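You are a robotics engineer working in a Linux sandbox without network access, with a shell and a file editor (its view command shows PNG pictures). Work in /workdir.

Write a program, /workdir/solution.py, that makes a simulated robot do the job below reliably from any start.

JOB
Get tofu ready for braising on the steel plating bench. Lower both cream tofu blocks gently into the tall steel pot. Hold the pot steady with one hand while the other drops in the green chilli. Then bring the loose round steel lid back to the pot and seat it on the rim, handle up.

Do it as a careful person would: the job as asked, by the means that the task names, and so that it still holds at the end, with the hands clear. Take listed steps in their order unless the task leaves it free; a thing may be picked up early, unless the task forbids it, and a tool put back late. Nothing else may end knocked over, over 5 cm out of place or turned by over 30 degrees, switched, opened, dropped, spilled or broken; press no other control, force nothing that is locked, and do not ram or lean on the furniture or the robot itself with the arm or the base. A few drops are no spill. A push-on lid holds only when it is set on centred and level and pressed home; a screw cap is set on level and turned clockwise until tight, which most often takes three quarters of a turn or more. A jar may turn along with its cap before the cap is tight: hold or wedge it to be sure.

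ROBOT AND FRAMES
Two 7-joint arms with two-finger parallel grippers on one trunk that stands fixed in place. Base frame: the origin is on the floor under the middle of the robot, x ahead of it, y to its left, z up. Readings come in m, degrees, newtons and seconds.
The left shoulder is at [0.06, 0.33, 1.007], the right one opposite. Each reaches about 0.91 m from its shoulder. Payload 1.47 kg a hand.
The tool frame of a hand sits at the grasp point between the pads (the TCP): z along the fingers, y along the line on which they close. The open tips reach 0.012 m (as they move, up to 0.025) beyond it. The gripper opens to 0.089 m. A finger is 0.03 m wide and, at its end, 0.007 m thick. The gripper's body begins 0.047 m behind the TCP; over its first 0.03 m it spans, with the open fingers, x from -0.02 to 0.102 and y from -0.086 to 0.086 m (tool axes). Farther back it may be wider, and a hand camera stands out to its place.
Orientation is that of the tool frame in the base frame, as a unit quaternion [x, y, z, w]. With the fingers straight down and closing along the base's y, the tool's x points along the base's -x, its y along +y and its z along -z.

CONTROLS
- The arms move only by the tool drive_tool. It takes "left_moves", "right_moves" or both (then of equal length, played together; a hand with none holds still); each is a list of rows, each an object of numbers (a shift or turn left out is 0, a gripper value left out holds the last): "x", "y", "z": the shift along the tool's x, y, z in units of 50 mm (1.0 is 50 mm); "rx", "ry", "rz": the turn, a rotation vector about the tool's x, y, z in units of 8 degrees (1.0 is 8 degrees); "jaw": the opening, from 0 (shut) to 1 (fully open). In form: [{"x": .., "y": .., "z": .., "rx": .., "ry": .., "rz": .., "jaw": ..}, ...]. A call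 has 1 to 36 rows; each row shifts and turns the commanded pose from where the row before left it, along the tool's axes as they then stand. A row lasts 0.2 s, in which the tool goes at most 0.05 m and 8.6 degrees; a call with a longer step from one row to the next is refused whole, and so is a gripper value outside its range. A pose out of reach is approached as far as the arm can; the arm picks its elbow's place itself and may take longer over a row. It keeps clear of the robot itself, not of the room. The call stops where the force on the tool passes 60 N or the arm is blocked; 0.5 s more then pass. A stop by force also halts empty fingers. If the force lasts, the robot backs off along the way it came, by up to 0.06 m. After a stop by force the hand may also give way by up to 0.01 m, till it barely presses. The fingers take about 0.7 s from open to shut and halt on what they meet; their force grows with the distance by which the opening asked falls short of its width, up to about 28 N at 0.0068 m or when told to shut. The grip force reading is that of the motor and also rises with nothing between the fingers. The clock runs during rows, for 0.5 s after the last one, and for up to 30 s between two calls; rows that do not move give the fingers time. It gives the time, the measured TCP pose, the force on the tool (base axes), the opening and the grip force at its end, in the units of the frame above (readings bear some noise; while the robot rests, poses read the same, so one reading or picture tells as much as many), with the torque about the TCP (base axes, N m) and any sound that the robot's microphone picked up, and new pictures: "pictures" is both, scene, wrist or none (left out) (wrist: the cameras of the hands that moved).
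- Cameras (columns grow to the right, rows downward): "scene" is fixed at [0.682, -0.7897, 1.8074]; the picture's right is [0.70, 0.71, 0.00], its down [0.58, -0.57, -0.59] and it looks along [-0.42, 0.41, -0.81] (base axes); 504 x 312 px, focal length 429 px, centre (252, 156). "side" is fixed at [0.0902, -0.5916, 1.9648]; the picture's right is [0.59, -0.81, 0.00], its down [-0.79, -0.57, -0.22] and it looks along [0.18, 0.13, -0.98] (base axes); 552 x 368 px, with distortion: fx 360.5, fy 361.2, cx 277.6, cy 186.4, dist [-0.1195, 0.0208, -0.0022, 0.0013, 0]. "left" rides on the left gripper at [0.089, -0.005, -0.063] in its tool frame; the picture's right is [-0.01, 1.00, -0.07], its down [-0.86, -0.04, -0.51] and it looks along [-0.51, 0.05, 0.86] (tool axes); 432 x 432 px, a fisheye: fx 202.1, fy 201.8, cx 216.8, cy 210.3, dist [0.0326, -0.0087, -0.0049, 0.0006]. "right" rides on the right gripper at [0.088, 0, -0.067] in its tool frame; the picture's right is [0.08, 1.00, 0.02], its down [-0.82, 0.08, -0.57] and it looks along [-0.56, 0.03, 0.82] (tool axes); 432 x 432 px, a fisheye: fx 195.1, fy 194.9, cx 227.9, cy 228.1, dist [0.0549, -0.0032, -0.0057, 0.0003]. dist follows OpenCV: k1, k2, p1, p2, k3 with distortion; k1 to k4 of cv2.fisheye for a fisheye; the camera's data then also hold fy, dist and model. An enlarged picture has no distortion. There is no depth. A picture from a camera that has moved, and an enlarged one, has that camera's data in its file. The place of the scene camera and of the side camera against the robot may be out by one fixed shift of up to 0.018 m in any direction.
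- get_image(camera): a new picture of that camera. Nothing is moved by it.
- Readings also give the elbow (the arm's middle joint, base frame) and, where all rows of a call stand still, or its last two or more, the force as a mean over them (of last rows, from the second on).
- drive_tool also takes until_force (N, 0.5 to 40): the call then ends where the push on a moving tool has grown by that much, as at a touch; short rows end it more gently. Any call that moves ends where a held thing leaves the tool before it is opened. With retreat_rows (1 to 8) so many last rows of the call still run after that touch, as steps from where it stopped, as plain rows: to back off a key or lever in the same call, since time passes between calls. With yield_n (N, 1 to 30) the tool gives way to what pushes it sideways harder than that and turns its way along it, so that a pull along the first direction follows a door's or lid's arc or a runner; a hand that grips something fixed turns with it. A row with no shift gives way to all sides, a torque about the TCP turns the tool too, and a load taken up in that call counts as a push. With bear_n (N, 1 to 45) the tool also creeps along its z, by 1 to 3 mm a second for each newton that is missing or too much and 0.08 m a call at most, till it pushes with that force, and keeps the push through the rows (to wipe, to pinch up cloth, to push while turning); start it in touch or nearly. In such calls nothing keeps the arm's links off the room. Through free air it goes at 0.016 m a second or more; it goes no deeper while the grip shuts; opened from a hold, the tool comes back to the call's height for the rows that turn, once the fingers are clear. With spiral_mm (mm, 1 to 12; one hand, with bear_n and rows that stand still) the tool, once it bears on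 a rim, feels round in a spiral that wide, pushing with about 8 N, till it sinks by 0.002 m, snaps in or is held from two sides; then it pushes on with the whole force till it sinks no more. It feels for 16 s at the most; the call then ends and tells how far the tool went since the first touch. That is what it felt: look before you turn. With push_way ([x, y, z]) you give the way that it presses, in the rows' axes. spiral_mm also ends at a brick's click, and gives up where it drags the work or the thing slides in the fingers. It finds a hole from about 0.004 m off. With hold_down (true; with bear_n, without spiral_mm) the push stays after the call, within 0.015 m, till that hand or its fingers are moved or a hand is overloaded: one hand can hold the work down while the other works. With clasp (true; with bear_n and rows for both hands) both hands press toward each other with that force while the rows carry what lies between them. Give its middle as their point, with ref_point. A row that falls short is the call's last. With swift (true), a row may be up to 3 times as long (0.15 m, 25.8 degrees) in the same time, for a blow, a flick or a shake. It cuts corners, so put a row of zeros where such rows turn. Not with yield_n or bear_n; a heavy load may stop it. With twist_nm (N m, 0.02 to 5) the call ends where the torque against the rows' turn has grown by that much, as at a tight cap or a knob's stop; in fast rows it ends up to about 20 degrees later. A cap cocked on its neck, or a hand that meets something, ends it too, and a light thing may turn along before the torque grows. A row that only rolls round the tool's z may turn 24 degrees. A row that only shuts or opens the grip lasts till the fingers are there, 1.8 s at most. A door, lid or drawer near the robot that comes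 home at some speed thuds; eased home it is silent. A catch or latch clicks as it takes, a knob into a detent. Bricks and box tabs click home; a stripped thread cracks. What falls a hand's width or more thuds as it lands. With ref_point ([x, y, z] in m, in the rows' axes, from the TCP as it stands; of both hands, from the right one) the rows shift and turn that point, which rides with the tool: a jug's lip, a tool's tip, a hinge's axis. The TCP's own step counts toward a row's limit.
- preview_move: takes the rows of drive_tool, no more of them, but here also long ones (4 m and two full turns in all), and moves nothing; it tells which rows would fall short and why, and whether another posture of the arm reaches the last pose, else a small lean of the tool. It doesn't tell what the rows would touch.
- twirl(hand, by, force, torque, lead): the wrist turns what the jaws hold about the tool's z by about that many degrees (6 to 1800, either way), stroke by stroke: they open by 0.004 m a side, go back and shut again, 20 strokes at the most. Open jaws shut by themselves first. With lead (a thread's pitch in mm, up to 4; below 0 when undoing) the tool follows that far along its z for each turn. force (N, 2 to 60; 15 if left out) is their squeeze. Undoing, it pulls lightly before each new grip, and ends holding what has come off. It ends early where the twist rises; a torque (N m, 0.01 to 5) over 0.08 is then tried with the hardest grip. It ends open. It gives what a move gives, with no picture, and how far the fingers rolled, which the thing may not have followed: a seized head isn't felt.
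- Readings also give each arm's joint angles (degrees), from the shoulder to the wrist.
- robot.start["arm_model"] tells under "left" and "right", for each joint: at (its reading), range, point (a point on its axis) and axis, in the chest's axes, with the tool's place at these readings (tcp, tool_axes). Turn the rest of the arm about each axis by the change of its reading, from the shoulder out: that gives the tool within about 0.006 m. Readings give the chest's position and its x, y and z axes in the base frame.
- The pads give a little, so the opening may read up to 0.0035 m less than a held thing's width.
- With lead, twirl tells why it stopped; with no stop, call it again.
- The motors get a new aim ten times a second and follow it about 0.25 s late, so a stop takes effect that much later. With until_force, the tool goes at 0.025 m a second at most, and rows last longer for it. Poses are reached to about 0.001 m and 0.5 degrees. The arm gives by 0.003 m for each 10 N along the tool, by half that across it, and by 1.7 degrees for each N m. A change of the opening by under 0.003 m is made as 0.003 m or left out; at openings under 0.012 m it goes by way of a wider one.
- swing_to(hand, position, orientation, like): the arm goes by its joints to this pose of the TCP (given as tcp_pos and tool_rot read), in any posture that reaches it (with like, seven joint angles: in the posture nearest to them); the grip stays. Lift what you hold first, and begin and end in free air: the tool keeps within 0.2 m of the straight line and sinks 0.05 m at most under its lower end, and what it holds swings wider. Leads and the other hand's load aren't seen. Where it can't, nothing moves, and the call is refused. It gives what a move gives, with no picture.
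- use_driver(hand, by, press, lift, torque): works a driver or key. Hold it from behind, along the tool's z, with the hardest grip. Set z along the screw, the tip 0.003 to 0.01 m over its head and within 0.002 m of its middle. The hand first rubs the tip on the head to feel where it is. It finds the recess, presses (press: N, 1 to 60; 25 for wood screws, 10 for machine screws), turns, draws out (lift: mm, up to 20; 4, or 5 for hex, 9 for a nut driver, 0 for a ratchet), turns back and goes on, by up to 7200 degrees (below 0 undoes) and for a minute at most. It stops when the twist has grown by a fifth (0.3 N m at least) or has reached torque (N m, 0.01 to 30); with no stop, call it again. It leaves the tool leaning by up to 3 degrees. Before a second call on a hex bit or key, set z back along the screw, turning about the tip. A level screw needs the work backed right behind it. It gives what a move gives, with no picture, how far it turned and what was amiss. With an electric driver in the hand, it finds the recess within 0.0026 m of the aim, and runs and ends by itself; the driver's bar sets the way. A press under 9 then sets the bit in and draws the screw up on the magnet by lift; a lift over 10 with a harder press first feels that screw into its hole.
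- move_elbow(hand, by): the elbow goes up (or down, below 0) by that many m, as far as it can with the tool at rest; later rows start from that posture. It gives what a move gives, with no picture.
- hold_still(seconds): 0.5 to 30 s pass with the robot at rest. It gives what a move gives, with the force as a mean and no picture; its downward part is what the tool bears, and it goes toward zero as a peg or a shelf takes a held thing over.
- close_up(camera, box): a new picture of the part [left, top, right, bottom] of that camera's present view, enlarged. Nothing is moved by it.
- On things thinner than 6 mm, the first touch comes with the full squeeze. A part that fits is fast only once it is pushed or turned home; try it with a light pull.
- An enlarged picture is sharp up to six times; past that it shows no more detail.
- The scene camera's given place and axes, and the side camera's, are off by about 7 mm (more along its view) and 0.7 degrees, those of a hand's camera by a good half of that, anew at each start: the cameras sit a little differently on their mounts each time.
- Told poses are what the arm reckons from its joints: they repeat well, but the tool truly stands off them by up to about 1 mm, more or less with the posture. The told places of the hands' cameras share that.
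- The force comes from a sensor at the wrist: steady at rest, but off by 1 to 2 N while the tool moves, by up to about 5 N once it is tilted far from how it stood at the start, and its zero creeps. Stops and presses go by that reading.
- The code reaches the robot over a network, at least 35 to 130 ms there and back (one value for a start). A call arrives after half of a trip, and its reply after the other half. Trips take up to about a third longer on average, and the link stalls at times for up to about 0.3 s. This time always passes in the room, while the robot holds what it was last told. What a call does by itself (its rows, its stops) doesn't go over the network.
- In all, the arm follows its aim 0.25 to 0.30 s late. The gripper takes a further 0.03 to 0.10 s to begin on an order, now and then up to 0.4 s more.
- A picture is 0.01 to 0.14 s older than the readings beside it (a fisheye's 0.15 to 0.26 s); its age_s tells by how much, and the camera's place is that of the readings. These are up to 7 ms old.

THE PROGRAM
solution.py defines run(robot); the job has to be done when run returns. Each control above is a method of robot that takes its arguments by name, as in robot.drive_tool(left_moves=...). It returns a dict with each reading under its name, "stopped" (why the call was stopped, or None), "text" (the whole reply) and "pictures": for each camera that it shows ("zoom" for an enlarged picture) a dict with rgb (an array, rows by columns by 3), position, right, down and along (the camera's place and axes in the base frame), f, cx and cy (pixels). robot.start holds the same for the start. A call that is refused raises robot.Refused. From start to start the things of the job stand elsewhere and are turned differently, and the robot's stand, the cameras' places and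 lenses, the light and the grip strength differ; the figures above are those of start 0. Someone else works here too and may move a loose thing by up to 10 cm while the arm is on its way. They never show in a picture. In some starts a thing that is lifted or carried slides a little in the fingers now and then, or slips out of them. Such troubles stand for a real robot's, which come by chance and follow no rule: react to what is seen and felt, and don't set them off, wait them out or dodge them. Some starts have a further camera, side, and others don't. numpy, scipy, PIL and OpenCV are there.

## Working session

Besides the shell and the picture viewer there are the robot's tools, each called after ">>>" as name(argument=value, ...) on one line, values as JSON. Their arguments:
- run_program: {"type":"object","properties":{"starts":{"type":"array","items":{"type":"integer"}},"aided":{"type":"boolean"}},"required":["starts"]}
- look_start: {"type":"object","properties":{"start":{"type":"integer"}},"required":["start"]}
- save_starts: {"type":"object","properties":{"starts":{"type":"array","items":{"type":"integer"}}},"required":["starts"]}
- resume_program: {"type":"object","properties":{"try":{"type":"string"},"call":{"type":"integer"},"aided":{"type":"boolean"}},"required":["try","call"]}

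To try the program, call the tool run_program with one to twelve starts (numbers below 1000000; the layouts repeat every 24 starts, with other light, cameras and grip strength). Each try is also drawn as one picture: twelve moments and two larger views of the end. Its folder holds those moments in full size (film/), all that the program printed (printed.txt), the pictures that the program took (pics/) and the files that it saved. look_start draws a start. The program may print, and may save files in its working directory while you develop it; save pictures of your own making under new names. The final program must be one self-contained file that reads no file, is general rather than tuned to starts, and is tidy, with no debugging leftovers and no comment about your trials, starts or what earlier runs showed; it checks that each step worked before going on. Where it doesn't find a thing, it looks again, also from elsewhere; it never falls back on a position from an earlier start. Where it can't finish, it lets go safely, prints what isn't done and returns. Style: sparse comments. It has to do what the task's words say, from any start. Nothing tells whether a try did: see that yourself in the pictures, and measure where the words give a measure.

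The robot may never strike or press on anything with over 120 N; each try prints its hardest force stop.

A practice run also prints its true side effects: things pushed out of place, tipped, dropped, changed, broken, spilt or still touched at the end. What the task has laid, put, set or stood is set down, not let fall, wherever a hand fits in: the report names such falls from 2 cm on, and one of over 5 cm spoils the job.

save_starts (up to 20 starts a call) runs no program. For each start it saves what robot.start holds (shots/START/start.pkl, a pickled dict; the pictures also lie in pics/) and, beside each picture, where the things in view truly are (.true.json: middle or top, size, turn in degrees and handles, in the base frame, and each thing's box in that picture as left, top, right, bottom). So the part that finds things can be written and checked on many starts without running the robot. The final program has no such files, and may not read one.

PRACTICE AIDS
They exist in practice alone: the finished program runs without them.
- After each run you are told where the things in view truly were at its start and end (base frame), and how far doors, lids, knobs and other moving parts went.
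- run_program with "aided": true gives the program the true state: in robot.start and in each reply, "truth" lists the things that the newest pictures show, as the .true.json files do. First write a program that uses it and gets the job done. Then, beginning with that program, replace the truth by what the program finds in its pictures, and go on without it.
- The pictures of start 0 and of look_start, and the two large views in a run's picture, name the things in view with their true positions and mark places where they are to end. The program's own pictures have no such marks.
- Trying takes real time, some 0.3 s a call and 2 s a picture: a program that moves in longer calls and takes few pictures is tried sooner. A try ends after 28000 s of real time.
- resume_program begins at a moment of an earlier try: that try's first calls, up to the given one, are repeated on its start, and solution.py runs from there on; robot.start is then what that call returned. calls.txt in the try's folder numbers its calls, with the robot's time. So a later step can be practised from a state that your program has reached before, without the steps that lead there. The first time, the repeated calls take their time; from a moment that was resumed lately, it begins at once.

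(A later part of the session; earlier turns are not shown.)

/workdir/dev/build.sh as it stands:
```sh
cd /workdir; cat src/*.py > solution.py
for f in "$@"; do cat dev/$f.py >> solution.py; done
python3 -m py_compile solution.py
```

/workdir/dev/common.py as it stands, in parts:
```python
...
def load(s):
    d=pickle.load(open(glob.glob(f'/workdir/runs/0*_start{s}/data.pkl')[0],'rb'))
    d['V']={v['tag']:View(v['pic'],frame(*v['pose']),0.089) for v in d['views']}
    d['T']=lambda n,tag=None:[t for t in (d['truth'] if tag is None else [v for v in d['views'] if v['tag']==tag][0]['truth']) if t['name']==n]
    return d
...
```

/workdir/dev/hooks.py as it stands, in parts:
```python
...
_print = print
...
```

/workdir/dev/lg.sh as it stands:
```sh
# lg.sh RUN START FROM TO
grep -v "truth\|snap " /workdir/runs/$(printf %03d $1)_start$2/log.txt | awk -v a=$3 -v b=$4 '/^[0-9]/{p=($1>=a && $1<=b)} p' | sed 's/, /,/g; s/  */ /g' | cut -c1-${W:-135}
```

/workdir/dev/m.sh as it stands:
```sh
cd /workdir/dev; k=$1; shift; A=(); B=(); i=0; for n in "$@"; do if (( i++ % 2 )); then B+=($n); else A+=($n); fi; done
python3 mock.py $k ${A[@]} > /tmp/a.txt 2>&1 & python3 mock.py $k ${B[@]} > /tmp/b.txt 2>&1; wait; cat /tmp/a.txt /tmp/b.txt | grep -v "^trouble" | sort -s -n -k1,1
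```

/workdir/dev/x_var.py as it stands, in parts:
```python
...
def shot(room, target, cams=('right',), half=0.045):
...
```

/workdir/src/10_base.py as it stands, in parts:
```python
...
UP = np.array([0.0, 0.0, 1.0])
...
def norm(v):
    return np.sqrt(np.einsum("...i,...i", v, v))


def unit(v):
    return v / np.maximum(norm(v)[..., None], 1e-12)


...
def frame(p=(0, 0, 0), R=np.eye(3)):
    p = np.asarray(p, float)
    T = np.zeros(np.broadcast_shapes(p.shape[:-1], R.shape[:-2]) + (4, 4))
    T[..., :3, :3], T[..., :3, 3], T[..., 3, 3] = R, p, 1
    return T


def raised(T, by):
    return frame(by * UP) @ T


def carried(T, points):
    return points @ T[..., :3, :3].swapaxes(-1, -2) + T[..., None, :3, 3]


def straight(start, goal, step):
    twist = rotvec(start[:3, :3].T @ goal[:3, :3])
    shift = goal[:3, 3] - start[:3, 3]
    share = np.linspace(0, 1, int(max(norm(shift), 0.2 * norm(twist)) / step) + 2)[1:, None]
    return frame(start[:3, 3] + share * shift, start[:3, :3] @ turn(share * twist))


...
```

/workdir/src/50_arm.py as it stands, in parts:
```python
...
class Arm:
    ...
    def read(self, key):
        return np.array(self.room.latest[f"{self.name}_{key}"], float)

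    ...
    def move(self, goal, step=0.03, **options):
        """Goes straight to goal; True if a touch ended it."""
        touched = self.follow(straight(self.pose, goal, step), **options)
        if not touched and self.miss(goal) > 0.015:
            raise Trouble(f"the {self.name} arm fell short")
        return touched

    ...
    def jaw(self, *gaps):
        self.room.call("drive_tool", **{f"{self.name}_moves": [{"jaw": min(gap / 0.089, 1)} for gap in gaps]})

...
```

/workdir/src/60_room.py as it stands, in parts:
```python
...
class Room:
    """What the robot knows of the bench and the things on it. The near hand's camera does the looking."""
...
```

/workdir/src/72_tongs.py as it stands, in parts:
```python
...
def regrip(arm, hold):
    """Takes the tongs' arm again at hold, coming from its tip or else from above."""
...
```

```bash
cd /workdir && time bash dev/m.sh tcl $(seq 0 23) 2>&1 | cut -c1-330
```

```text
0 placeE4.3 placeE- placeE4.7 placeE- placeF1.9 <tof 0.2> placeE- placeE2.0 placeE1.0 <tof 0.3> <tof 0.0> lower strip(4.1 [ 0.57 -0.29] y77 t51) <ton 1.0> placeF2.1 <tof 0.9> placeE1.4 placeE- placeE0.8 <tof 0.2> <tof 0.1> lower <chi 0.0> hold_0.8 <lid 0.0> | 15s 1114rows
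1 placeE1.3 <tof 1.1> sw <tof 0.0> lower strip(2.7 [ 0.49 -0.23] y105 t35) <ton 0.7> placeE- placeE- placeE- placeE1.5 <tof 0.4> <tof 0.0> lower <chi 0.0> hold_1.0 <lid 0.7> | 8s 935rows
2 placeE- placeE1.3 placeE0.7 <tof 0.2> <tof 0.0> lower placeE- placeE1.3 <tof 0.4> sw <tof 0.0> lower <chi 0.3> hold_1.0 <lid 0.0> | 9s 702rows
3 placeE- placeE3.4 placeE2.5 placeF0.4 <tof 0.2> placeE0.7 <tof 0.0> sw <tof 0.0> lower strip(3.0 [ 0.44 -0.09] y123 t51) <ton 0.6> placeE- placeE1.1 <tof 0.4> sw <tof 0.0> lower <chi 0.0> hold_0.6 sw <lid 0.3> | 10s 1077rows
4 placeE3.1 placeF0.6 <tof 0.3> placeE0.5 <tof 0.0> sw <tof 0.0> lower strip(2.7 [ 0.5  -0.11] y107 t25) <ton 0.0> placeE- placeE1.2 <tof 0.4> sw <tof 0.0> lower <chi 1.0> hold_0.9 <lid 0.1> | 10s 986rows
5 placeE- placeE1.2 <tof 0.4> <tof 0.0> lower strip(2.3 [ 0.5  -0.11] y122 t41) <ton 0.4> placeE0.9 <tof 0.4> <tof 0.0> lower <chi 0.0> hold_1.0 <lid 0.2> | 9s 941rows
6 placeE3.2 placeE2.2 placeF0.5 <tof 0.3> placeE0.2 <tof 0.0> sw <tof 0.0> lower placeE- placeE1.1 <tof 0.3> sw <tof 0.0> lower <chi 0.8> xr sw hold_1.0 xl sw <lid 0.1> | 11s 742rows
7 placeF0.7 <tof 0.2> sw placeE- placeE0.8 <tof 0.0> <tof 0.0> lower placeE- placeE1.1 <tof 0.2> <tof 0.0> lower <chi 0.0> hold_0.9 <lid 0.0> | 9s 794rows
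8 placeE- placeE1.7 placeE1.1 <tof 0.4> sw <tof 0.0> lower strip(2.7 [ 0.42 -0.16] y130 t25) <ton 0.1> placeE- placeE1.0 <tof 0.0> <tof 0.0> lower <chi 0.0> hold_0.6 <lid 0.1> sw | 9s 1040rows
9 placeE- placeE2.0 placeE1.7 placeE1.1 <tof 0.6> <tof 0.0> lower <ton 0.4> nudge placeE- placeE1.4 <tof 0.7> sw <tof 0.0> lower <chi 0.0> hold_1.5 sw <lid 0.2> sw | 8s 735rows
10 placeE2.6 placeE1.7 <tof 1.4> !UNREACH sw <tof 0.0> lower <ton 0.6> nudge placeE- placeE1.1 <tof 0.2> <tof 0.0> lower <chi 3.9> hold_0.9 <lid 0.2> | 7s 707rows
11 placeE3.7 placeE3.9 placeE4.0 placeE- placeF1.6 <tof 1.0> placeE- placeE0.8 <tof 0.1> <tof 0.1> lower sw placeE2.8 placeE1.8 placeE3.3 placeE2.4 <tof 0.8> sw <tof 0.0> lower <chi 0.1> hold_1.0 <lid 0.6> | 15s 855rows
12 placeF1.2 <tof 0.9> placeE1.0 placeE- placeE0.4 <tof 0.0> sw <tof 0.0> lower strip(none) strip(3.6 [ 0.49 -0.09] y107 t35) <ton 0.7> placeE0.8 <tof 0.4> <tof 0.0> lower <chi 0.9> hold_0.9 xl sw <lid 0.0> | 11s 1008rows
13 placeE- placeE1.1 <tof 0.4> sw <tof 0.0> lower strip(1.9 [ 0.43 -0.09] y120 t51) <ton 0.6> placeE- placeE- placeE0.6 <tof 0.4> <tof 0.0> lower <chi 0.0> hold_0.8 <lid 0.1> | 9s 994rows
14 placeE- placeE3.3 placeE2.9 placeF0.3 <tof 0.0> placeE- placeE0.9 <tof 0.0> <tof 0.0> lower strip(0.5 [ 0.58 -0.24] y84 t41) <ton 0.3> placeE2.6 placeE2.1 placeF0.2 <tof 0.0> placeE- placeE0.8 <tof 0.0> sw <tof 0.0> lower <chi 0.3> hold_0.8 <lid 0.0> | 16s 1088rows
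15 placeE- placeE1.2 <tof 0.4> sw <tof 0.0> lower sw placeE- placeE1.2 <tof 0.2> <tof 0.0> lower sw <chi 0.0> hold_0.9 <lid 0.0> | 8s 705rows
16 placeF1.6 <tof 1.4> placeE1.7 placeE- placeE1.1 placeE1.1 <tof 0.1> xr <tof 0.0> lower placeE2.9 placeF2.7 <tof 2.1> xr <tof 0.0> lower <chi 0.7> hold_1.4 sw <lid 0.3> sw | 17s 771rows
17 placeE- placeE1.1 <tof 0.3> sw <tof 0.0> lower strip(3.2 [ 0.47 -0.11] y84 t25) <ton 0.1> placeE1.1 <tof 0.6> <tof 0.0> lower <chi 1.3> hold_0.6 sw <lid 0.1> | 9s 963rows
18 placeE- placeE1.2 <tof 0.5> sw <tof 0.0> lower <ton 0.2> nudge placeE- placeE1.1 <tof 0.2> <tof 0.0> lower <chi 0.3> hold_0.9 <lid 0.0> | 8s 786rows
19 placeE1.9 placeE1.4 <tof 0.7> <tof 0.0> lower sw strip(1.5 [ 0.51 -0.18] y78 t41) <ton 0.3> placeE0.9 <tof 0.4> <tof 0.0> lower <chi 1.7> hold_0.8 sw <lid 0.0> sw | 9s 940rows
20 placeE- placeE- placeF1.5 <tof 0.4> placeE0.7 <tof 0.1> sw <tof 0.0> lower placeE- placeE1.5 placeE1.3 <tof 0.4> sw <tof 0.0> lower <chi 0.0> hold_1.1 <lid 0.0> | 11s 849rows
21 placeE- placeE1.0 <tof 0.2> xr !UNREACH sw <tof 0.0> lower placeE- placeE1.0 <tof 0.1> <tof 0.0> lower <pot 0.0> slide[ 0.3  -0.55] y116 <chi 1.1> hold_1.1 <pot 0.0> slide[ 0.15 -0.57] y116 <lid 0.5> | 27s 871rows
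22 placeF1.0 <tof 0.8> placeE1.4 placeE- placeE0.8 <tof 0.0> sw <tof 0.0> lower strip(2.8 [ 0.47 -0.03] y136 t41) <ton 1.1> placeE0.8 <tof 0.4> <tof 0.0> lower <chi 1.9> hold_1.0 <lid 0.1> | 10s 1006rows
23 placeE1.0 <tof 0.8> sw <tof 0.0> lower <ton 0.4> nudge placeE- placeE1.1 <tof 0.1> <tof 0.0> lower <chi 0.5> hold_0.9 <lid 0.0> | 7s 759rows
real	2m22.121s
user	4m26.766s
sys	0m6.049s
```

>>> run_program(starts=[21,16,6,3], aided=true)

```text
start 21: the program ran to its end; ended at 492 s after 256 calls; force stops 0; side effects: none; picture: runs/075_start21/film.png
truly, at the start (base frame, m): tofu block middle [0.348, -0.633, 0.844]; soup pot middle [0.152, -0.574, 0.919], turned 117.0 degrees; tofu block middle [0.477, -0.648, 0.844]; chilli middle [0.596, -0.58, 0.839], turned 58.0 degrees; pot lid middle [-0.066, -0.524, 0.849], turned 176.0 degrees
truly, at the end (base frame, m): tofu block middle [0.19, -0.567, 0.869]; soup pot middle [0.157, -0.578, 0.919], turned 117.0 degrees; tofu block middle [0.125, -0.592, 0.869]; chilli middle [0.148, -0.557, 0.843], turned 23.0 degrees; pot lid middle [0.16, -0.577, 1.029], turned 120.0 degrees
truly, parts that move: induction plate heat dial turns from 210 (shut) to 0 (open) degrees: 210 at the start, 210 to 210 on the way, 210 at the end

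start 16: the program ran to its end; ended at 514 s after 286 calls; force stops 0; side effects: tongs tipped; tongs was pushed out of place; picture: runs/075_start16/film.png
truly, at the start (base frame, m): tofu block middle [0.706, -0.182, 0.826]; soup pot middle [0.538, -0.264, 0.901], turned -167.0 degrees; tofu block middle [0.797, -0.091, 0.827]; chilli middle [0.707, -0.029, 0.821], turned 128.0 degrees; pot lid middle [0.272, -0.491, 0.832], turned -42.0 degrees
truly, at the end (base frame, m): tofu block middle [0.554, -0.235, 0.852]; soup pot middle [0.538, -0.264, 0.901], turned -167.0 degrees; tofu block middle [0.792, -0.072, 0.855]; chilli middle [0.707, -0.029, 0.821], turned 128.0 degrees; pot lid middle [0.272, -0.491, 0.832], turned -42.0 degrees
truly, parts that move: induction plate heat dial turns from 210 (shut) to 0 (open) degrees: 210 at the start, 210 to 210 on the way, 210 at the end; fan switch turns from 0 (shut) to 34 (open) degrees: -0 at the start, -0 to -0 on the way, -0 at the end
132: right hand lost what it held.
213:re is no room to take the tongs.
217:re is no room to take the tofu.
221:re is no room to take the tofu.
Stopped, since every try went wrong. Not done: both tofu blocks into the pot; the chilli into the held pot; the lid onto the pot.

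start 6: the program ran to its end; ended at 499 s after 277 calls; force stops 0; side effects: none; picture: runs/075_start6/film.png
truly, at the start (base frame, m): tofu block middle [0.576, -0.309, 0.83]; soup pot middle [0.415, -0.459, 0.905], turned 151.0 degrees; tofu block middle [0.667, -0.217, 0.83]; chilli middle [0.747, -0.196, 0.825], turned -11.0 degrees; pot lid middle [0.114, -0.646, 0.835], turned -147.0 degrees
truly, at the end (base frame, m): tofu block middle [0.388, -0.474, 0.855]; soup pot middle [0.415, -0.459, 0.905], turned 151.0 degrees; tofu block middle [0.446, -0.443, 0.855]; chilli middle [0.412, -0.444, 0.873], turned 161.0 degrees; pot lid middle [0.417, -0.456, 1.015], turned -30.0 degrees
truly, parts that move: induction plate heat dial turns from 210 (shut) to 0 (open) degrees: 210 at the start, 210 to 210 on the way, 210 at the end; microwave time dial turns from 0 (shut) to 330 (open) degrees: 0 at the start, 0 to 0 on the way, 0 at the end
192: right hand is empty.

start 3: the program ran to its end; ended at 496 s after 266 calls; force stops 0; side effects: tongs tipped; tongs on the floor; tofu on the floor; tongs was pushed out of place; tongs was dropped, not set down; picture: runs/075_start3/film.png
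truly, at the start (base frame, m): tofu block middle [0.557, -0.275, 0.833]; soup pot middle [0.424, -0.371, 0.908], turned 125.0 degrees; tofu block middle [0.644, -0.175, 0.833]; chilli middle [0.56, -0.065, 0.828], turned 129.0 degrees; pot lid middle [0.262, -0.527, 0.838], turned 159.0 degrees
truly, at the end (base frame, m): tofu block middle [0.442, -0.393, 0.858]; soup pot middle [0.43, -0.425, 0.908], turned 124.0 degrees; tofu block middle [-0.097, -0.333, 0.014]; chilli middle [0.56, -0.065, 0.828], turned 129.0 degrees; pot lid middle [0.262, -0.527, 0.838], turned 159.0 degrees
truly, parts that move: induction plate heat dial turns from 210 (shut) to 0 (open) degrees: 210 at the start, 210 to 210 on the way, 210 at the end; microwave time dial turns from 0 (shut) to 330 (open) degrees: 0 at the start, 0 to 0 on the way, 0 at the end; fan switch turns from 0 (shut) to 34 (open) degrees: -0 at the start, -0 to -0 on the way, -0 at the end; rice cooker lid latch turns from 0 (shut) to 20 (open) degrees: -0 at the start, -0 to -0 on the way, -0 at the end
184: right hand lost what it held.
Stopped, since the tofu block is nowhere to be seen. Not done: both tofu blocks into the pot; the chilli into the held pot; the lid onto the pot.
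```

```bash
cd /workdir; W=175 bash dev/lg.sh 75 3 118 190
```

```text
120 248s lower/pick/travel r[0.4972,-0.2561,0.9517] F[0.3,0.3,0.1] g43.7/0.0 q[34,-10,-25,132,1,49,-37] 
 fit tofu block [ 0.5053 -0.2464 0.8179] y226 h68 =1.20 d [0.5 2.3 0. ] s1.000
 fit chilli [ 0.5617 -0.0698 0.8179] y128 =1.77 d [ 1.8 -3.6 0. ] s0.954
 fit tofu block [ 0.64 -0.1762 0.8179] y-38 h30 =1.29 d [-2.9 -1.2 0. ] s1.000
124 250s lower/pick/move r[0.4981,-0.2563,0.9261] F[-0.1,0.2,0.1] g43.7/0.0 q[34,-8,-26,134,3,44,-38] 
125 253s lower/pick/feel/move r[0.4968,-0.2556,0.8914] F[0.2,-0.2,0.4] g43.7/0.1 q[34,-4,-26,137,6,39,-41] 
126 254s lower/pick/squeeze/jaw r[0.4967,-0.2556,0.8916] F[0.0,-0.2,0.5] g27.3/1.9 q[34,-4,-26,137,6,39,-41] 
127 256s lower/pick/squeeze/jaw r[0.4969,-0.2557,0.8917] F[0.1,-0.2,0.6] g25.2/4.0 q[34,-4,-26,137,6,38,-41] 
128 257s lower/lift/move r[0.4963,-0.2559,0.9363] F[0.0,-0.1,-1.2] g25.2/4.0 q[33,-9,-25,133,2,46,-38] 
129 261s lower/hover_over_pot/travel r[0.4377,-0.4046,1.0962] F[0.1,0.3,-1.2] g25.2/4.1 q[31,-25,-38,115,-5,82,-73] 
 find pot [ 0.4305 -0.4228 0.8179] y124 =0.63 | [ 0.4979 -0.4404 0.8179] y147 =0.22
133 264s lower/hover_over_pot/move r[0.4384,-0.4022,1.0969] F[0.2,-0.1,-1.1] g25.2/3.5 q[31,-25,-37,115,-5,82,-73] 
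134 271s lower/feel/move r[0.4374,-0.4022,0.954] F[-0.2,0.2,-1.1] g25.2/3.7 q[31,-23,-43,136,-6,58,-76] 
135 275s lower/feel/move r[0.4374,-0.4022,0.8993] F[-0.2,0.1,-0.5] g25.2/4.4 q[33,-17,-47,142,-3,48,-81] TOUCH
136 276s lower/feel/move r[0.4379,-0.4029,0.8973] F[-0.3,-0.1,1.1] g25.2/3.8 q[33,-17,-47,142,-3,48,-81] TOUCH
137 277s lower/let_go/jaw r[0.4379,-0.4029,0.8973] F[-0.1,0.2,0.3] g34.3/0.0 q[33,-17,-47,142,-3,48,-80] 
138 280s lower/let_go/move r[0.4373,-0.4027,1.0584] F[0.1,0.2,0.4] g34.3/0.0 q[29,-25,-37,122,-6,76,-74] 
139 282s landed_in_pot/locate/inspect/look/travel r[0.4143,-0.4884,1.1717] F[-0.2,-0.1,-0.3] g34.3/0.1 q[33,-21,-51,95,-1,98,-92] 
 find pot [ 0.4299 -0.4245 0.8179] y124 =0.76 | [ 0.5214 -0.5002 0.8179] y141 =0.17
 fit lid [ 0.2646 -0.5274 0.8179] y-17 =0.26 d [ 3.3 -0.2 0. ] s1.000
 find lid [ 0.2755 -0.4528 0.8179] y6 =0.23 | [ 0.1686 -0.4737 0.8179] y50 =0.20
 fit tofu block [ 0.6403 -0.179 0.8179] y-38 h30 =0.91 d [-2.6 -4. 0. ] s1.000
 find tofu block [ 0.4418 -0.3931 0.8239] y71 h68 =1.16 | [ 0.4129 -0.4355 0.8239] y57 h68 =0.27 | [ 0.461 -0.453 0.8239] y32 h48 =0.16
146 288s locate/inspect/look/travel r[0.6244,-0.2407,1.0514] F[0.1,0.0,0.2] g34.3/0.1 q[44,20,-51,86,31,79,-85] 
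 find tofu block [ 0.6431 -0.1752 0.8179] y143 h30 =1.34 | [ 0.6621 -0.0483 0.8179] y131 h48 =0.37 | [ 0.5851 -0.0665 0.8179] y126 h68 =0.36
 fit chilli [ 0.5612 -0.0682 0.8179] y129 =1.73 d [ 1.3 -2. 0. ] s0.954
 fit tongs [ 0.8729 -0.165 0.8179] y192 =1.57 d [3.2 2.1 0. ] s1.000
 find tongs [ 0.8738 -0.165 0.8179] y192 =1.65 | [ 0.8894 -0.2234 0.8179] y222 =0.70
 skewer [ 0.015 -1. 0.188]
 skewer [ 0.015 -1. 0.188]
150 298s strip/pick/travel r[0.7192,-0.1763,0.9071] F[0.1,0.0,-0.2] g22.4/0.1 q[48,50,-55,76,43,64,-14] 
 fit tongs [ 0.8774 -0.165 0.8179] y191 =1.25 d [ 3.6 -0. 0. ] s1.000
154 300s strip/pick/move r[0.72,-0.1761,0.8828] F[-0.2,-0.1,0.0] g22.4/0.1 q[49,52,-55,77,45,62,-15] 
155 303s strip/pick/feel/move r[0.719,-0.1758,0.847] F[0.2,0.1,0.1] g22.4/0.1 q[48,53,-53,79,47,58,-16] 
156 304s strip/pick/jaw r[0.7191,-0.1756,0.8481] F[0.5,0.1,0.0] g3.8/25.8 q[48,53,-53,79,47,58,-16] 
157 305s strip/lift/move r[0.7195,-0.1759,0.8928] F[-0.1,0.2,-2.4] g3.8/25.3 q[48,50,-54,77,44,62,-14] 
158 313s strip/travel r[0.4822,-0.0646,0.9246] F[-0.6,0.4,-2.1] g3.8/26.0 q[76,8,-55,121,40,55,-98] 
159 315s strip/move r[0.4827,-0.0645,0.8893] F[-0.3,0.3,-2.0] g3.8/26.0 q[73,13,-52,122,46,53,-104] 
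160 322s strip/travel l[0.5176,0.0935,0.9151] F[1.4,-1.3,-0.1] g54.9/0.0 q[-9,43,15,89,52,99,145] 
161 325s strip/feel/move l[0.4849,0.0446,0.9035] F[1.0,-0.7,0.0] g54.9/0.0 q[-6,40,17,98,55,92,144] 
162 326s strip/jaw l[0.4854,0.0447,0.9046] F[1.2,-0.8,3.1] g17.8/28.2 q[-5,39,17,98,55,92,144] 
163 328s strip/push_off/jaw r[0.4829,-0.0644,0.8894] F[0.0,0.2,0.2] g10.1/0.0 q[73,13,-52,123,46,53,-103] 
164 330s strip/push_off r[0.4845,-0.0843,0.8672] F[-0.5,0.5,0.5] g10.1/0.1 q[70,15,-51,124,49,52,-108] 
165 331s strip/push_off r[0.4851,-0.1044,0.8613] F[-1.8,6.5,3.4] g10.5/1.1 q[68,14,-51,126,50,52,-112] 
166 333s strip/push_off r[0.4878,-0.1158,0.858] F[-2.6,10.7,4.9] g11.2/2.8 q[66,15,-51,126,49,53,-113] 
167 334s strip/push_off r[0.4882,-0.1342,0.8528] F[-1.6,7.7,3.7] g10.9/2.0 q[67,15,-54,127,50,53,-116] 
168 335s strip/push_off r[0.4902,-0.1478,0.8507] F[-1.8,9.3,3.5] g10.9/2.5 q[65,16,-54,126,50,55,-118] 
169 337s strip/push_off r[0.4916,-0.1637,0.8526] F[-2.5,13.3,3.9] g11.2/3.2 q[63,15,-54,127,49,55,-118] 
170 338s strip/push_off r[0.4936,-0.1848,0.8504] F[-1.8,11.7,2.1] g10.9/3.3 q[61,15,-55,127,48,56,-120] 
171 340s strip/push_off r[0.4947,-0.1957,0.8522] F[-2.0,13.2,1.5] g11.2/3.5 q[60,15,-55,127,47,57,-122] 
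172 340s strip/push_off r[0.4951,-0.1963,0.8514] F[-1.8,12.4,1.7] g11.2/3.7 q[60,15,-55,127,47,57,-122] 
173 341s strip/push_off r[0.4952,-0.1965,0.8514] F[-1.7,12.2,1.7] g11.2/4.2 q[60,15,-55,127,47,57,-122] 
174 342s strip/push_off r[0.4956,-0.1963,0.8516] F[-2.0,11.7,1.5] g11.5/4.1 q[60,15,-55,127,47,56,-122] 
175 343s strip/push_off r[0.4952,-0.1962,0.8517] F[-1.9,11.7,1.3] g11.5/4.1 q[60,15,-55,127,47,56,-122] 
176 344s strip/push_off r[0.4952,-0.1961,0.8518] F[-1.6,11.5,1.4] g11.5/3.9 q[60,15,-55,127,47,57,-121] 
177 346s strip/push_off/jaw r[0.4947,-0.1946,0.8526] F[-0.1,3.7,1.5] g36.0/0.4 q[60,15,-55,127,47,57,-121] 
178 353s strip/regrip/feel/move r[0.4861,-0.0733,0.8873] F[-0.3,-0.2,0.2] g35.7/0.0 q[71,12,-51,123,45,52,-103] 
179 354s strip/regrip/jaw r[0.4847,-0.0734,0.8867] F[-2.7,-0.5,0.5] g3.8/26.3 q[71,12,-51,123,45,52,-104] 
180 355s strip/withdraw/jaw l[0.4854,0.0448,0.9035] F[1.0,-1.0,0.1] g55.3/0.0 q[-6,40,17,98,55,92,144] 
181 357s strip/withdraw/move l[0.5171,0.0936,0.9148] F[0.8,-1.0,0.0] g55.3/0.0 q[-9,43,15,89,52,99,146] 
182 364s strip/withdraw/park/travel l[0.3313,0.3299,1.2477] F[0.5,-0.4,-0.7] g55.3/0.0 q[-1,-27,1,95,0,112,9] 
183 365s strip/lift/move r[0.4859,-0.0741,0.932] F[0.1,0.1,-1.4] g3.8/26.2 q[73,6,-52,121,37,55,-95] 
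 SOUND heard: thud
184 367s strip/set_down/travel r[0.4925,-0.0745,1.0123] F[-0.6,0.3,0.3] g0.0/22.6 q[72,0,-51,114,26,62,-83] the held thing left the tool
!!! Trying again,since the right hand lost what it held.
185 368s recovering/clear_hands/let_go/jaw r[0.4926,-0.0748,1.012] F[-0.4,0.5,0.1] g3.8/0.1 q[72,0,-51,114,26,62,-83] 
186 369s recovering/clear_hands/let_go/move r[0.4921,-0.0747,1.0484] F[-0.1,0.0,-0.1] g3.8/0.0 q[72,-2,-50,109,23,66,-79] 
187 372s locate/inspect/look/travel r[0.4956,-0.3082,1.052] F[0.0,0.3,0.1] g3.8/0.0 q[58,-17,-55,114,0,73,-82] 
 find tofu block [ 0.5313 -0.1112 0.8179] y129 h48 =0.51 | [ 0.4396 -0.3624 0.8179] y-4 h30 =0.47 | [ 0.3729 -0.2672 0.8179] y49 h48 =0.37
```

```bash
cd /workdir && grep -n "" runs/075_start3/calls.txt | sed -n 176,186p | cut -c1-200; cat dev/x_res.py | head -60; W=175 bash dev/lg.sh 75 16 104 135
```

```text
176:176 343.8 s drive_tool
177:177 345.5 s drive_tool
178:178 352.9 s drive_tool
179:179 354.1 s drive_tool
180:180 355.1 s drive_tool
181:181 356.6 s drive_tool
182:182 363.6 s drive_tool
183:183 365.0 s drive_tool
184:184 366.6 s drive_tool
185:185 367.6 s drive_tool
186:186 368.6 s drive_tool

import os
START = int(os.getcwd().split('start')[-1])
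def _run(robot):
    room = Room(robot); near, far = room.near, room.far
    hold = near.pose
    r = pickle.load(open('/workdir/runs/%s_start%d/rec.pkl' % ('040' if START < 100 else '048', START), 'rb'))
    room.height = r['bench']['height']
    if START == 3:
        end = next(path[-1] for name, q, path, _ in r['follows'] if name == 'right' and norm(path[-1][:3,3]-[0.51,-0.197,0.85]) < 0.01)
        along = unit((end - hold)[:3, 3]); x0 = 0.292 - norm((end - hold)[:3, 3])
    else:
        F = r['follows']; i = next(i for i in range(2, len(F)) if F[i - 1][0] == 'left' and F[i][0] == 'right')
        d = (F[i + 1][2][-1] - F[i][2][-1])[:3, 3]; along = unit(d); x0 = 0.22 - norm(d)
    up = unit(UP - along * along[2]); tilt = np.degrees(np.arcsin(hold[:3, 0] @ up))
    tip = hold[:3, 3] + tip_reach(0.004) * hold[:3, 2]
    origin = hold[:3, 3] - x0 * along + ((tip - hold[:3, 3]) @ up - low_tips(tilt) + 0.015) * up
    A = frame(origin, np.c_[along, np.cross(up, along), up])
    def block():
        t = min(truth(robot, 'tofu block'), key=lambda t: norm(np.array(t['centre']) - carried(A, np.array([[0.24, 0, 0]]))[0]))
        return carried(inv(A), np.array([t['centre']]))[0], t
    room.A, room.block, room.x0 = A, block, x0
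    variant(room, hold, A)
    c, t = block(); k = np.array(t['corners'])
    _print('end', (1000 * c).round(), 'sides', (1000 * norm(k - np.roll(k, 1, 0))).round(), 'top %.3f' % (t['top_z'] - room.height))
class Fork:
    def __init__(s, room, hold, A):
        s.room, s.near, s.A, s.hold, s.F = room, room.near, A, hold, []
        s.tilt = np.degrees(np.arcsin(hold[:3, 0] @ A[:3, 2]))
        s.near.jaw(0.012); s.rest = s.near.read('ft_force')
    def at(s, x, depth=0, yaw=0, roll=0, y=0, tilt=None, gap=12):
        """x: where the fingers' middle crosses the arm's axis; depth: tips below the axis (mm)"""
        R = turn([np.radians(roll), 0, 0]) @ pointing_down(180 + yaw, s.tilt if tilt is None else tilt)
        s.off = (depth / 1000 - tip_reach(gap / 1000))
        return above_bench(s.room, (s.A @ frame(np.array([x, y, 0]) / 1000 + s.off * R[:, 2], R))[None])[0]
    @property
    def x(s):
        T = inv(s.A) @ s.near.pose
        return 1000 * (T[0, 3] - T[2, 3] * T[0, 2] / T[2, 2])
    @property
    def f(s): return (s.near.read('ft_force') - s.rest) @ s.A[:3, :3] * [-1, 1, 1]
    def note(s, tag='', block=False):
        s.F.append('%s%.0f:%s' % (tag, s.x, ','.join('%.0f' % v for v in s.f)) + ('(%.0f)' % (1000 * s.room.block()[0][0]) if block else ''))
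    def done(s):
        _print(' '.join(s.F)); near = s.near; near.jaw(0.036)
        with contextlib.suppress(Trouble): near.move(raised(near.pose, 0.08), 0.02)
        c = carried(s.A, s.room.block()[0][None])[0]; R = pointing_down(azimuth(s.hold[:3, 0]), 15)
        with contextlib.suppress(Trouble): near.follow([frame(c + 0.25 * UP - R @ [0.088, 0, -0.065], R)])
        shot(s.room, c, half=0.065)
    def go(s, goal, step=0.03, **k):
        for _ in range(3):
            try: return s.near.move(goal, step, **k)
            except Dropped: s.F.append('L')
            except Trouble as e: s.F.append(str(e)[-25:]); return True
105 202s lower/hover_over_pot/move r[0.5492,-0.2444,1.0898] F[0.6,-0.2,-1.2] g26.4/3.1 q[-89,11,103,101,-4,74,-46] 
106 210s lower/feel/move r[0.5491,-0.2442,0.9466] F[0.5,0.1,-0.3] g26.4/3.2 q[-71,11,81,120,-4,51,-48] 
107 214s lower/feel/move r[0.5489,-0.2446,0.8918] F[-0.2,0.4,0.6] g26.4/3.2 q[-60,17,70,124,-12,44,-43] TOUCH
108 215s lower/let_go/jaw r[0.549,-0.2446,0.8908] F[0.2,0.3,0.5] g33.6/0.1 q[-60,17,70,124,-13,43,-43] 
109 217s lower/let_go/move r[0.5503,-0.2439,1.0514] F[-0.3,-0.1,1.1] g33.6/0.1 q[-88,10,100,106,-3,68,-47] 
110 219s landed_in_pot/locate/inspect/look/unwind r[0.5505,-0.2439,1.1717] F[0.5,0.4,0.7] g33.6/0.0 q[-69,11,85,82,-4,89,-44] 
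111 222s landed_in_pot/locate/inspect/look/unwind/swing r[0.4971,-0.3164,1.1715] F[0.2,0.0,1.8] g33.6/0.1 q[-4,-12,0,99,12,85,-58] 
112 223s landed_in_pot/locate/inspect/look/travel r[0.4973,-0.3175,1.1666] F[0.1,0.1,0.8] g33.6/0.1 q[-4,-12,0,100,12,84,-58] 
 find pot [ 0.5362 -0.2644 0.8117] y13 =0.64 | [ 0.4166 -0.3578 0.8117] y93 =0.22
 fit chilli [ 0.7079 -0.0307 0.8117] y128 =1.62 d [ 0.9 -0.4 0. ] s0.942
 fit tofu block [ 0.795 -0.0922 0.8117] y-42 h30 =0.86 d [-2. -0.9 0. ] s1.000
 find tofu block [ 0.5544 -0.2351 0.8177] y60 h68 =1.28 | [ 0.5024 -0.2999 0.8177] y138 h48 =0.27 | [ 0.493 -0.2515 0.8177] y78 h68 =0.20
119 230s locate/inspect/look/travel r[0.7693,-0.1246,1.0312] F[0.5,0.4,1.7] g33.6/0.1 q[7,36,6,65,16,54,-42] 
 find tofu block [ 0.7976 -0.0911 0.8117] y138 h30 =1.04 | [ 0.9135 -0.0879 0.8117] y5 h68 =0.47 | [0.7221 0.0221 0.8117] y45 h48 =0.44
 fit chilli [ 0.7064 -0.0291 0.8117] y128 =1.78 d [-0.7 1.2 0. ] s0.942
 fit tongs [ 1.0834 -0.0573 0.8117] y191 =1.72 d [-0.3 0.5 0. ] s1.000
 find tongs [ 1.0843 -0.0575 0.8117] y191 =1.80
 skewer [-0.0111 -1. 0.25 ]
123 241s rearrange/pick/travel r[0.7791,-0.074,0.9015] F[0.4,-1.7,0.1] g61.6/0.0 q[54,66,-48,58,-13,51,85] 
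 fit tofu block [ 0.797 -0.0919 0.8117] y-42 h30 =1.04 d [-0.6 -0.9 0. ] s1.000
 fit tongs [ 1.0841 -0.0586 0.8117] y191 =1.70 d [-0.2 -1.1 0. ] s1.000
127 244s rearrange/pick/move r[0.7783,-0.0734,0.8752] F[0.6,-1.5,-0.1] g61.6/0.0 q[55,68,-49,59,-11,49,86] 
128 247s rearrange/pick/feel/move r[0.7783,-0.0742,0.8411] F[0.0,-1.8,0.0] g61.6/0.0 q[55,71,-49,60,-11,46,88] 
129 248s rearrange/pick/squeeze/jaw r[0.7782,-0.0741,0.8413] F[0.1,-1.8,0.9] g45.6/2.5 q[55,71,-49,60,-11,46,88] 
130 249s rearrange/pick/squeeze/jaw r[0.7781,-0.0741,0.8414] F[0.2,-1.8,0.9] g44.1/3.7 q[55,71,-49,60,-11,46,88] 
131 251s rearrange/lift/move r[0.7776,-0.0733,0.886] F[0.6,-1.8,-1.2] g43.5/2.4 q[56,67,-49,60,-11,49,85] 
 NOROUTE
132 254s rearrange/set_down/travel r[0.7692,-0.0745,0.9526] F[0.6,-1.7,0.8] g42.8/0.1 q[57,51,-46,74,-13,38,71] the held thing left the tool
!!! Trying again,since the right hand lost what it held.
133 255s recovering/clear_hands/let_go/jaw r[0.7692,-0.0746,0.9524] F[0.2,-1.4,0.7] g46.7/0.0 q[57,51,-46,74,-13,38,71] 
134 257s recovering/clear_hands/let_go/move r[0.7689,-0.0744,1.0419] F[0.5,-1.6,0.4] g46.7/0.1 q[55,46,-45,66,-12,48,65] 
135 259s locate/inspect/look/travel r[0.7207,-0.0906,1.0469] F[0.0,-0.3,0.3] g46.7/0.1 q[31,39,-19,53,9,73,12] 
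 find tofu block [ 0.7852 -0.0781 0.8117] y23 h68 =0.83 | [ 0.8941 -0.0987 0.8117] y176 h68 =0.45 | [ 0.8537 -0.2008 0.8117] y40 h48 =0.28
 fit chilli [ 0.7068 -0.0302 0.8117] y127 =1.77 d [-0.3 0.1 0. ] s0.942
 fit tongs [ 1.0838 -0.0685 0.8117] y189 =0.68 d [ -0.5 -11. 0. ] s1.000
 find tongs [ 1.0604 -0.0871 0.8117] y170 =0.68
```

```bash
cd /workdir && cat > dev/x_a.py <<'EOF'

def _run(robot):
    room = Room(robot); near = room.near
    cams = [c for c in ('right', 'scene', 'left')]
    for k in range(5):
        shot(room, carried(near.pose, np.array([[-0.03, 0, 0.04]]))[0], cams, half=0.1)
        _print(near.read('ft_force'), near.read('ft_torque'), near.gap)
        with contextlib.suppress(Trouble): near.move(raised(near.pose, 0.025), 0.02)
EOF
bash dev/build.sh hooks x_var x_a
```

```text
(no output)
```

>>> resume_program(try="075_start3", call=182, aided=true)

```text
start 3: the program ran to its end; ended at 372 s after 35 calls; force stops 0; side effects: tongs on the floor; tofu on the floor; tongs was pushed out of place; tongs was dropped, not set down; picture: runs/076_start3/film.png
truly, at the start (base frame, m): tofu block middle [0.557, -0.275, 0.833]; soup pot middle [0.424, -0.371, 0.908], turned 125.0 degrees; tofu block middle [0.644, -0.175, 0.833]; chilli middle [0.56, -0.065, 0.828], turned 129.0 degrees; pot lid middle [0.262, -0.527, 0.838], turned 159.0 degrees
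truly, at the end (base frame, m): tofu block middle [0.442, -0.393, 0.858]; soup pot middle [0.43, -0.425, 0.908], turned 124.0 degrees; tofu block middle [-0.097, -0.333, 0.014]; chilli middle [0.56, -0.065, 0.828], turned 129.0 degrees; pot lid middle [0.262, -0.527, 0.838], turned 159.0 degrees; side plate middle [0.736, 0.074, 0.853], turned 115.0 degrees; side plate middle [0.736, 0.073, 0.842], turned -103.0 degrees; side plate middle [0.738, 0.073, 0.832], turned 110.0 degrees; induction plate heat dial middle [0.685, -0.386, 0.855], turned to 210.0 degrees (shut 210.0, open 0.0); side plate middle [0.599, -0.217, 0.609], turned 11.0 degrees
truly, parts that move: induction plate heat dial turns from 210 (shut) to 0 (open) degrees: 210 at the start, 210 to 210 on the way, 210 at the end
[-0.1  0.1  0.2] [-0.06  0.   -0.01] 0.0038
[ 0.1  0.3 -1.2] [-0.07  0.03  0.  ] 0.0038
[-0.4  0.1 -1.2] [-0.06 -0.04 -0.02] 0.0038
[-0.2  0.2  0.1] [-0.03 -0.03 -0.01] 0.0
[-0.2  0.1 -0.1] [-0.01 -0.02 -0.01] 0.0
```

View /workdir/runs/076_start3/strip.png

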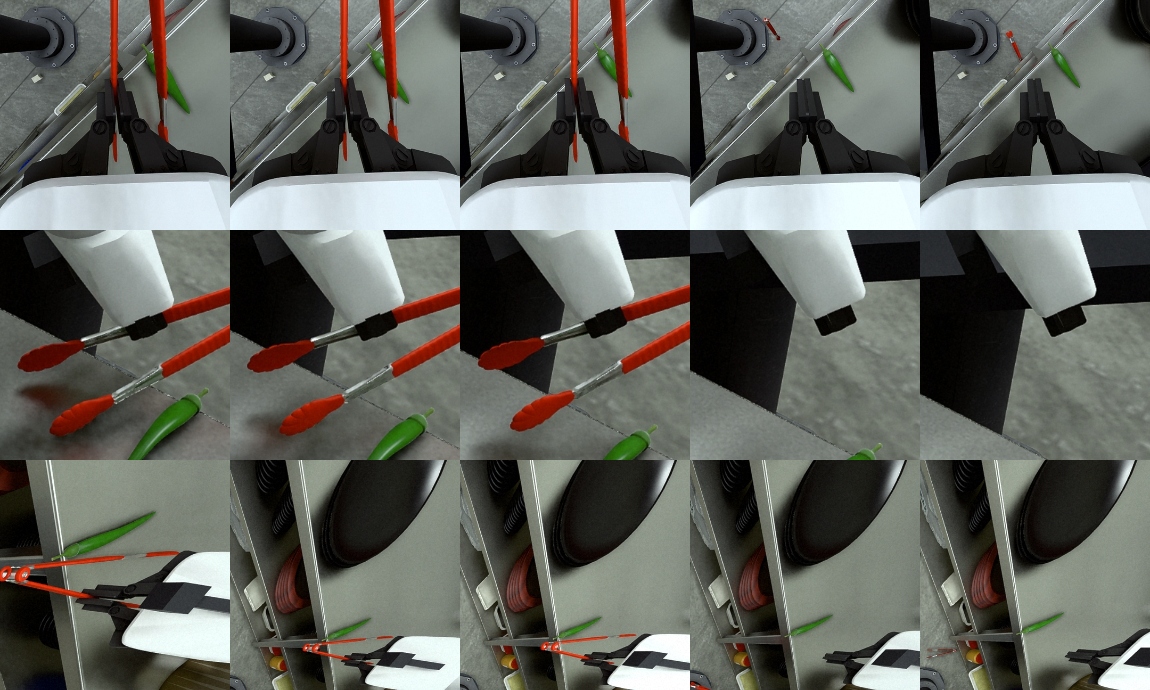

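```bash
cd /workdir; cat > dev/x_a.py <<'EOF'

def _run(robot):
    room = Room(robot); near, far = room.near, room.far
    r = pickle.load(open('/workdir/runs/075_start3/rec.pkl','rb')); room.height = r['bench']['height']
    hold = next(p[-1] for n, q, p, _ in r['follows'] if n == 'right' and norm(p[-1][:3,3]-[0.4827,-0.0645,0.8893]) < 0.004)
    end = near.pose; c = hold[:3,3] + 0.75 * (end - hold)[:3,3]
    cams = ('scene', 'left'); F = []
    def note(tag, pic=True):
        F.append('%s%s' % (tag, near.read('ft_force')))
        if pic: shot(room, c, cams, half=0.08)
    note('end')
    for p in straight(end, hold, 0.012):
        with contextlib.suppress(Trouble): near.move(p, 0.006)
        note('', False)
        if norm(near.read('ft_force')) < 1.5: break
    note('back')
    near.jaw(0.036); regrip(near, hold); note('regrip')
    far.jaw(0.055); far.move(far.pose @ frame(-0.06 * UP), 0.015); note('free', False)
    near.move(raised(near.pose, 0.02), 0.012); note('up')
    near.move(raised(near.pose, 0.025), 0.012); note('up')
    _print(' '.join(F))
EOF
bash dev/build.sh hooks x_var x_a
```

```text
(no output)
```

>>> resume_program(try="075_start3", call=172, aided=true)

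```text
start 3: the program ran to its end; ended at 359 s after 30 calls; force stops 0; side effects: tongs was pushed out of place; tongs/arm is still touched; picture: runs/077_start3/film.png
truly, at the start (base frame, m): tofu block middle [0.557, -0.275, 0.833]; soup pot middle [0.424, -0.371, 0.908], turned 125.0 degrees; tofu block middle [0.644, -0.175, 0.833]; chilli middle [0.56, -0.065, 0.828], turned 129.0 degrees; pot lid middle [0.262, -0.527, 0.838], turned 159.0 degrees
truly, at the end (base frame, m): tofu block middle [0.442, -0.393, 0.858]; soup pot middle [0.43, -0.425, 0.908], turned 124.0 degrees; tofu block middle [0.494, -0.205, 0.852]; chilli middle [0.56, -0.065, 0.828], turned 129.0 degrees; pot lid middle [0.262, -0.527, 0.838], turned 159.0 degrees; tongs middle [0.516, -0.037, 0.922], turned -78.0 degrees; side plate middle [0.736, 0.074, 0.853], turned 115.0 degrees; side plate middle [0.736, 0.073, 0.842], turned -103.0 degrees; side plate middle [0.738, 0.073, 0.832], turned 110.0 degrees; side plate middle [0.599, -0.216, 0.664], turned -176.0 degrees; side plate middle [0.599, -0.217, 0.653], turned 101.0 degrees; side plate middle [0.599, -0.218, 0.642], turned 89.0 degrees; side plate middle [0.6, -0.218, 0.631], turned -154.0 degrees; side plate middle [0.599, -0.217, 0.62], turned -127.0 degrees; side plate middle [0.599, -0.217, 0.609], turned 11.0 degrees; sizzle board middle [0.743, 0.014, 0.616], turned -180.0 degrees
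truly, parts that move: induction plate heat dial turns from 210 (shut) to 0 (open) degrees: 210 at the start, 210 to 210 on the way, 210 at the end
end[-1.8 12.4  1.7] [-1.1  7.4  0.2] [-0.5  4.4 -0.6] [ 0.3  0.1 -0.4] back[ 0.3  0.1 -0.4] regrip[-0.5  0.4  0.2] free[0.1 0.  0.2] up[-0.2  0.2 -1.6] up[ 0.1  0.1 -1.7]
```

View /workdir/runs/077_start3/strip.png

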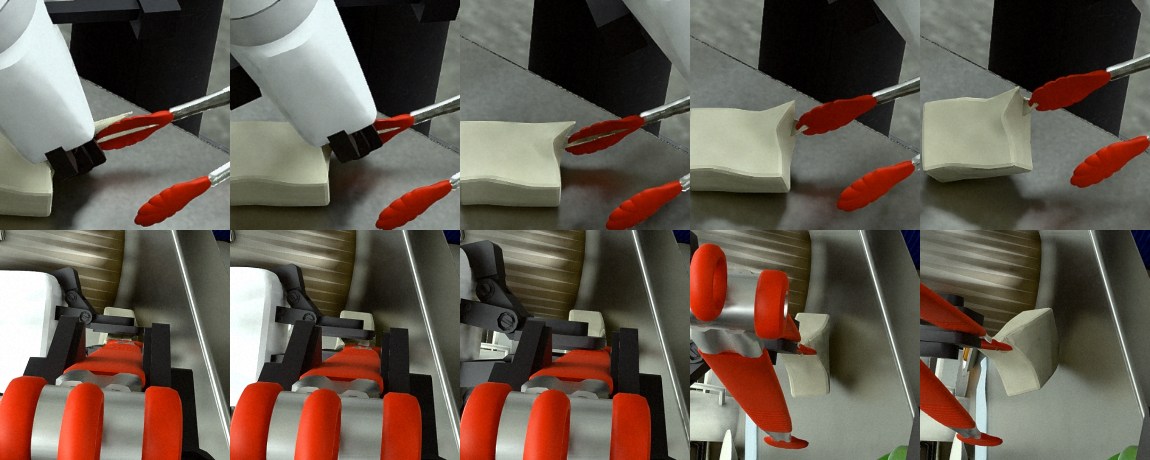

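```bash
cd /workdir && python3 - <<'EOF'
s=open('dev/x_a.py').read()
i=s.index("    note('end')")
s=s[:i]+'''    for p in straight(end, hold, 0.012):
        with contextlib.suppress(Trouble): near.move(p, 0.006)
        if norm(near.read('ft_force')) < 1.5: break
    near.jaw(0.036); regrip(near, hold)
    far.jaw(0.055); far.move(far.pose @ frame(-0.06 * UP), 0.015); note('free', False)
    h = near.pose; y = h[:3, 1]
    for d, z in ((0.04, 0.005), (-0.04, 0.005), (0, 0.005), (0, 0.05), (0, 0.06)):
        near.move(frame(d * y + z * UP) @ h, 0.012); note('%.2f' % d)
    _print(' '.join(F))
'''
open('dev/x_a.py','w').write(s)
EOF
bash dev/build.sh hooks x_var x_a
```

```text
(no output)
```

>>> resume_program(try="075_start3", call=172)

```text
start 3: the program ran to its end; ended at 364 s after 33 calls; force stops 0; side effects: tongs was pushed out of place; tongs/arm is still touched; picture: runs/078_start3/film.png
truly, at the start (base frame, m): tofu block middle [0.557, -0.275, 0.833]; soup pot middle [0.424, -0.371, 0.908], turned 125.0 degrees; tofu block middle [0.644, -0.175, 0.833]; chilli middle [0.56, -0.065, 0.828], turned 129.0 degrees; pot lid middle [0.262, -0.527, 0.838], turned 159.0 degrees
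truly, at the end (base frame, m): tofu block middle [0.442, -0.393, 0.858]; soup pot middle [0.43, -0.425, 0.908], turned 124.0 degrees; tofu block middle [0.491, -0.202, 0.848]; chilli middle [0.56, -0.065, 0.828], turned 129.0 degrees; pot lid middle [0.262, -0.527, 0.838], turned 159.0 degrees; tongs middle [0.513, -0.033, 0.921], turned -78.0 degrees; side plate middle [0.736, 0.074, 0.853], turned 115.0 degrees; side plate middle [0.736, 0.073, 0.842], turned -103.0 degrees; side plate middle [0.738, 0.073, 0.832], turned 110.0 degrees; side plate middle [0.599, -0.216, 0.664], turned -176.0 degrees; side plate middle [0.599, -0.217, 0.653], turned 101.0 degrees; side plate middle [0.599, -0.218, 0.642], turned 89.0 degrees; side plate middle [0.6, -0.218, 0.631], turned -154.0 degrees; sizzle board middle [0.743, 0.014, 0.616], turned -180.0 degrees; side plate middle [0.599, -0.217, 0.62], turned -127.0 degrees; induction plate heat dial middle [0.685, -0.386, 0.855], turned to 210.0 degrees (shut 210.0, open 0.0)
truly, parts that move: induction plate heat dial turns from 210 (shut) to 0 (open) degrees: 210 at the start, 210 to 210 on the way, 210 at the end
free[0.  0.1 0.2] 0.04[-0.8 -0.2  0.4] -0.04[ 0.1 -0.1 -1.3] 0.00[-0.4  0.  -1. ] 0.00[ 0.   0.2 -2.1] 0.00[ 0.   0.5 -1.8]
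```

View /workdir/runs/078_start3/strip.png

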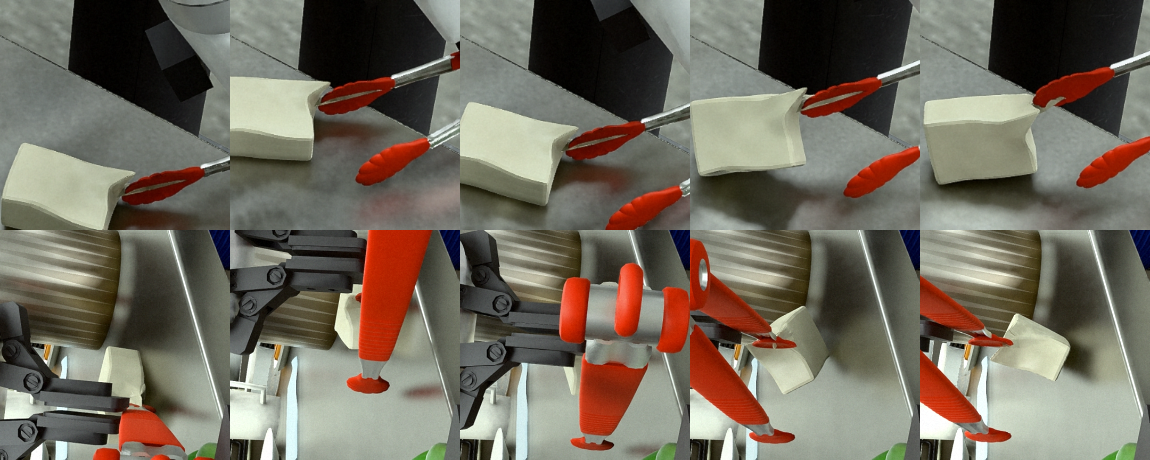

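```bash
cd /workdir; python3 - <<'EOF'
s=open('dev/x_a.py').read()
i=s.index("    h = near.pose; y")
s=s[:i]+'''    h = near.pose; y = unit(h[:3, 0] * [1, 1, 0])
    far.move(far.pose @ frame(-0.08 * UP), 0.025)
    for d, z in ((0, 0.04), (0, 0.06), (0.03, 0.05), (0.06, 0.03), (0.06, 0.06)):
        with contextlib.suppress(Trouble): near.move(frame(d * y + z * UP) @ h, 0.012)
        note('%.2f' % d)
    _print(' '.join(F))
'''
s=s.replace("cams = ('scene', 'left')","cams = ('scene',)")
open('dev/x_a.py','w').write(s)
EOF
bash dev/build.sh hooks x_var x_a
```

```text
(no output)
```

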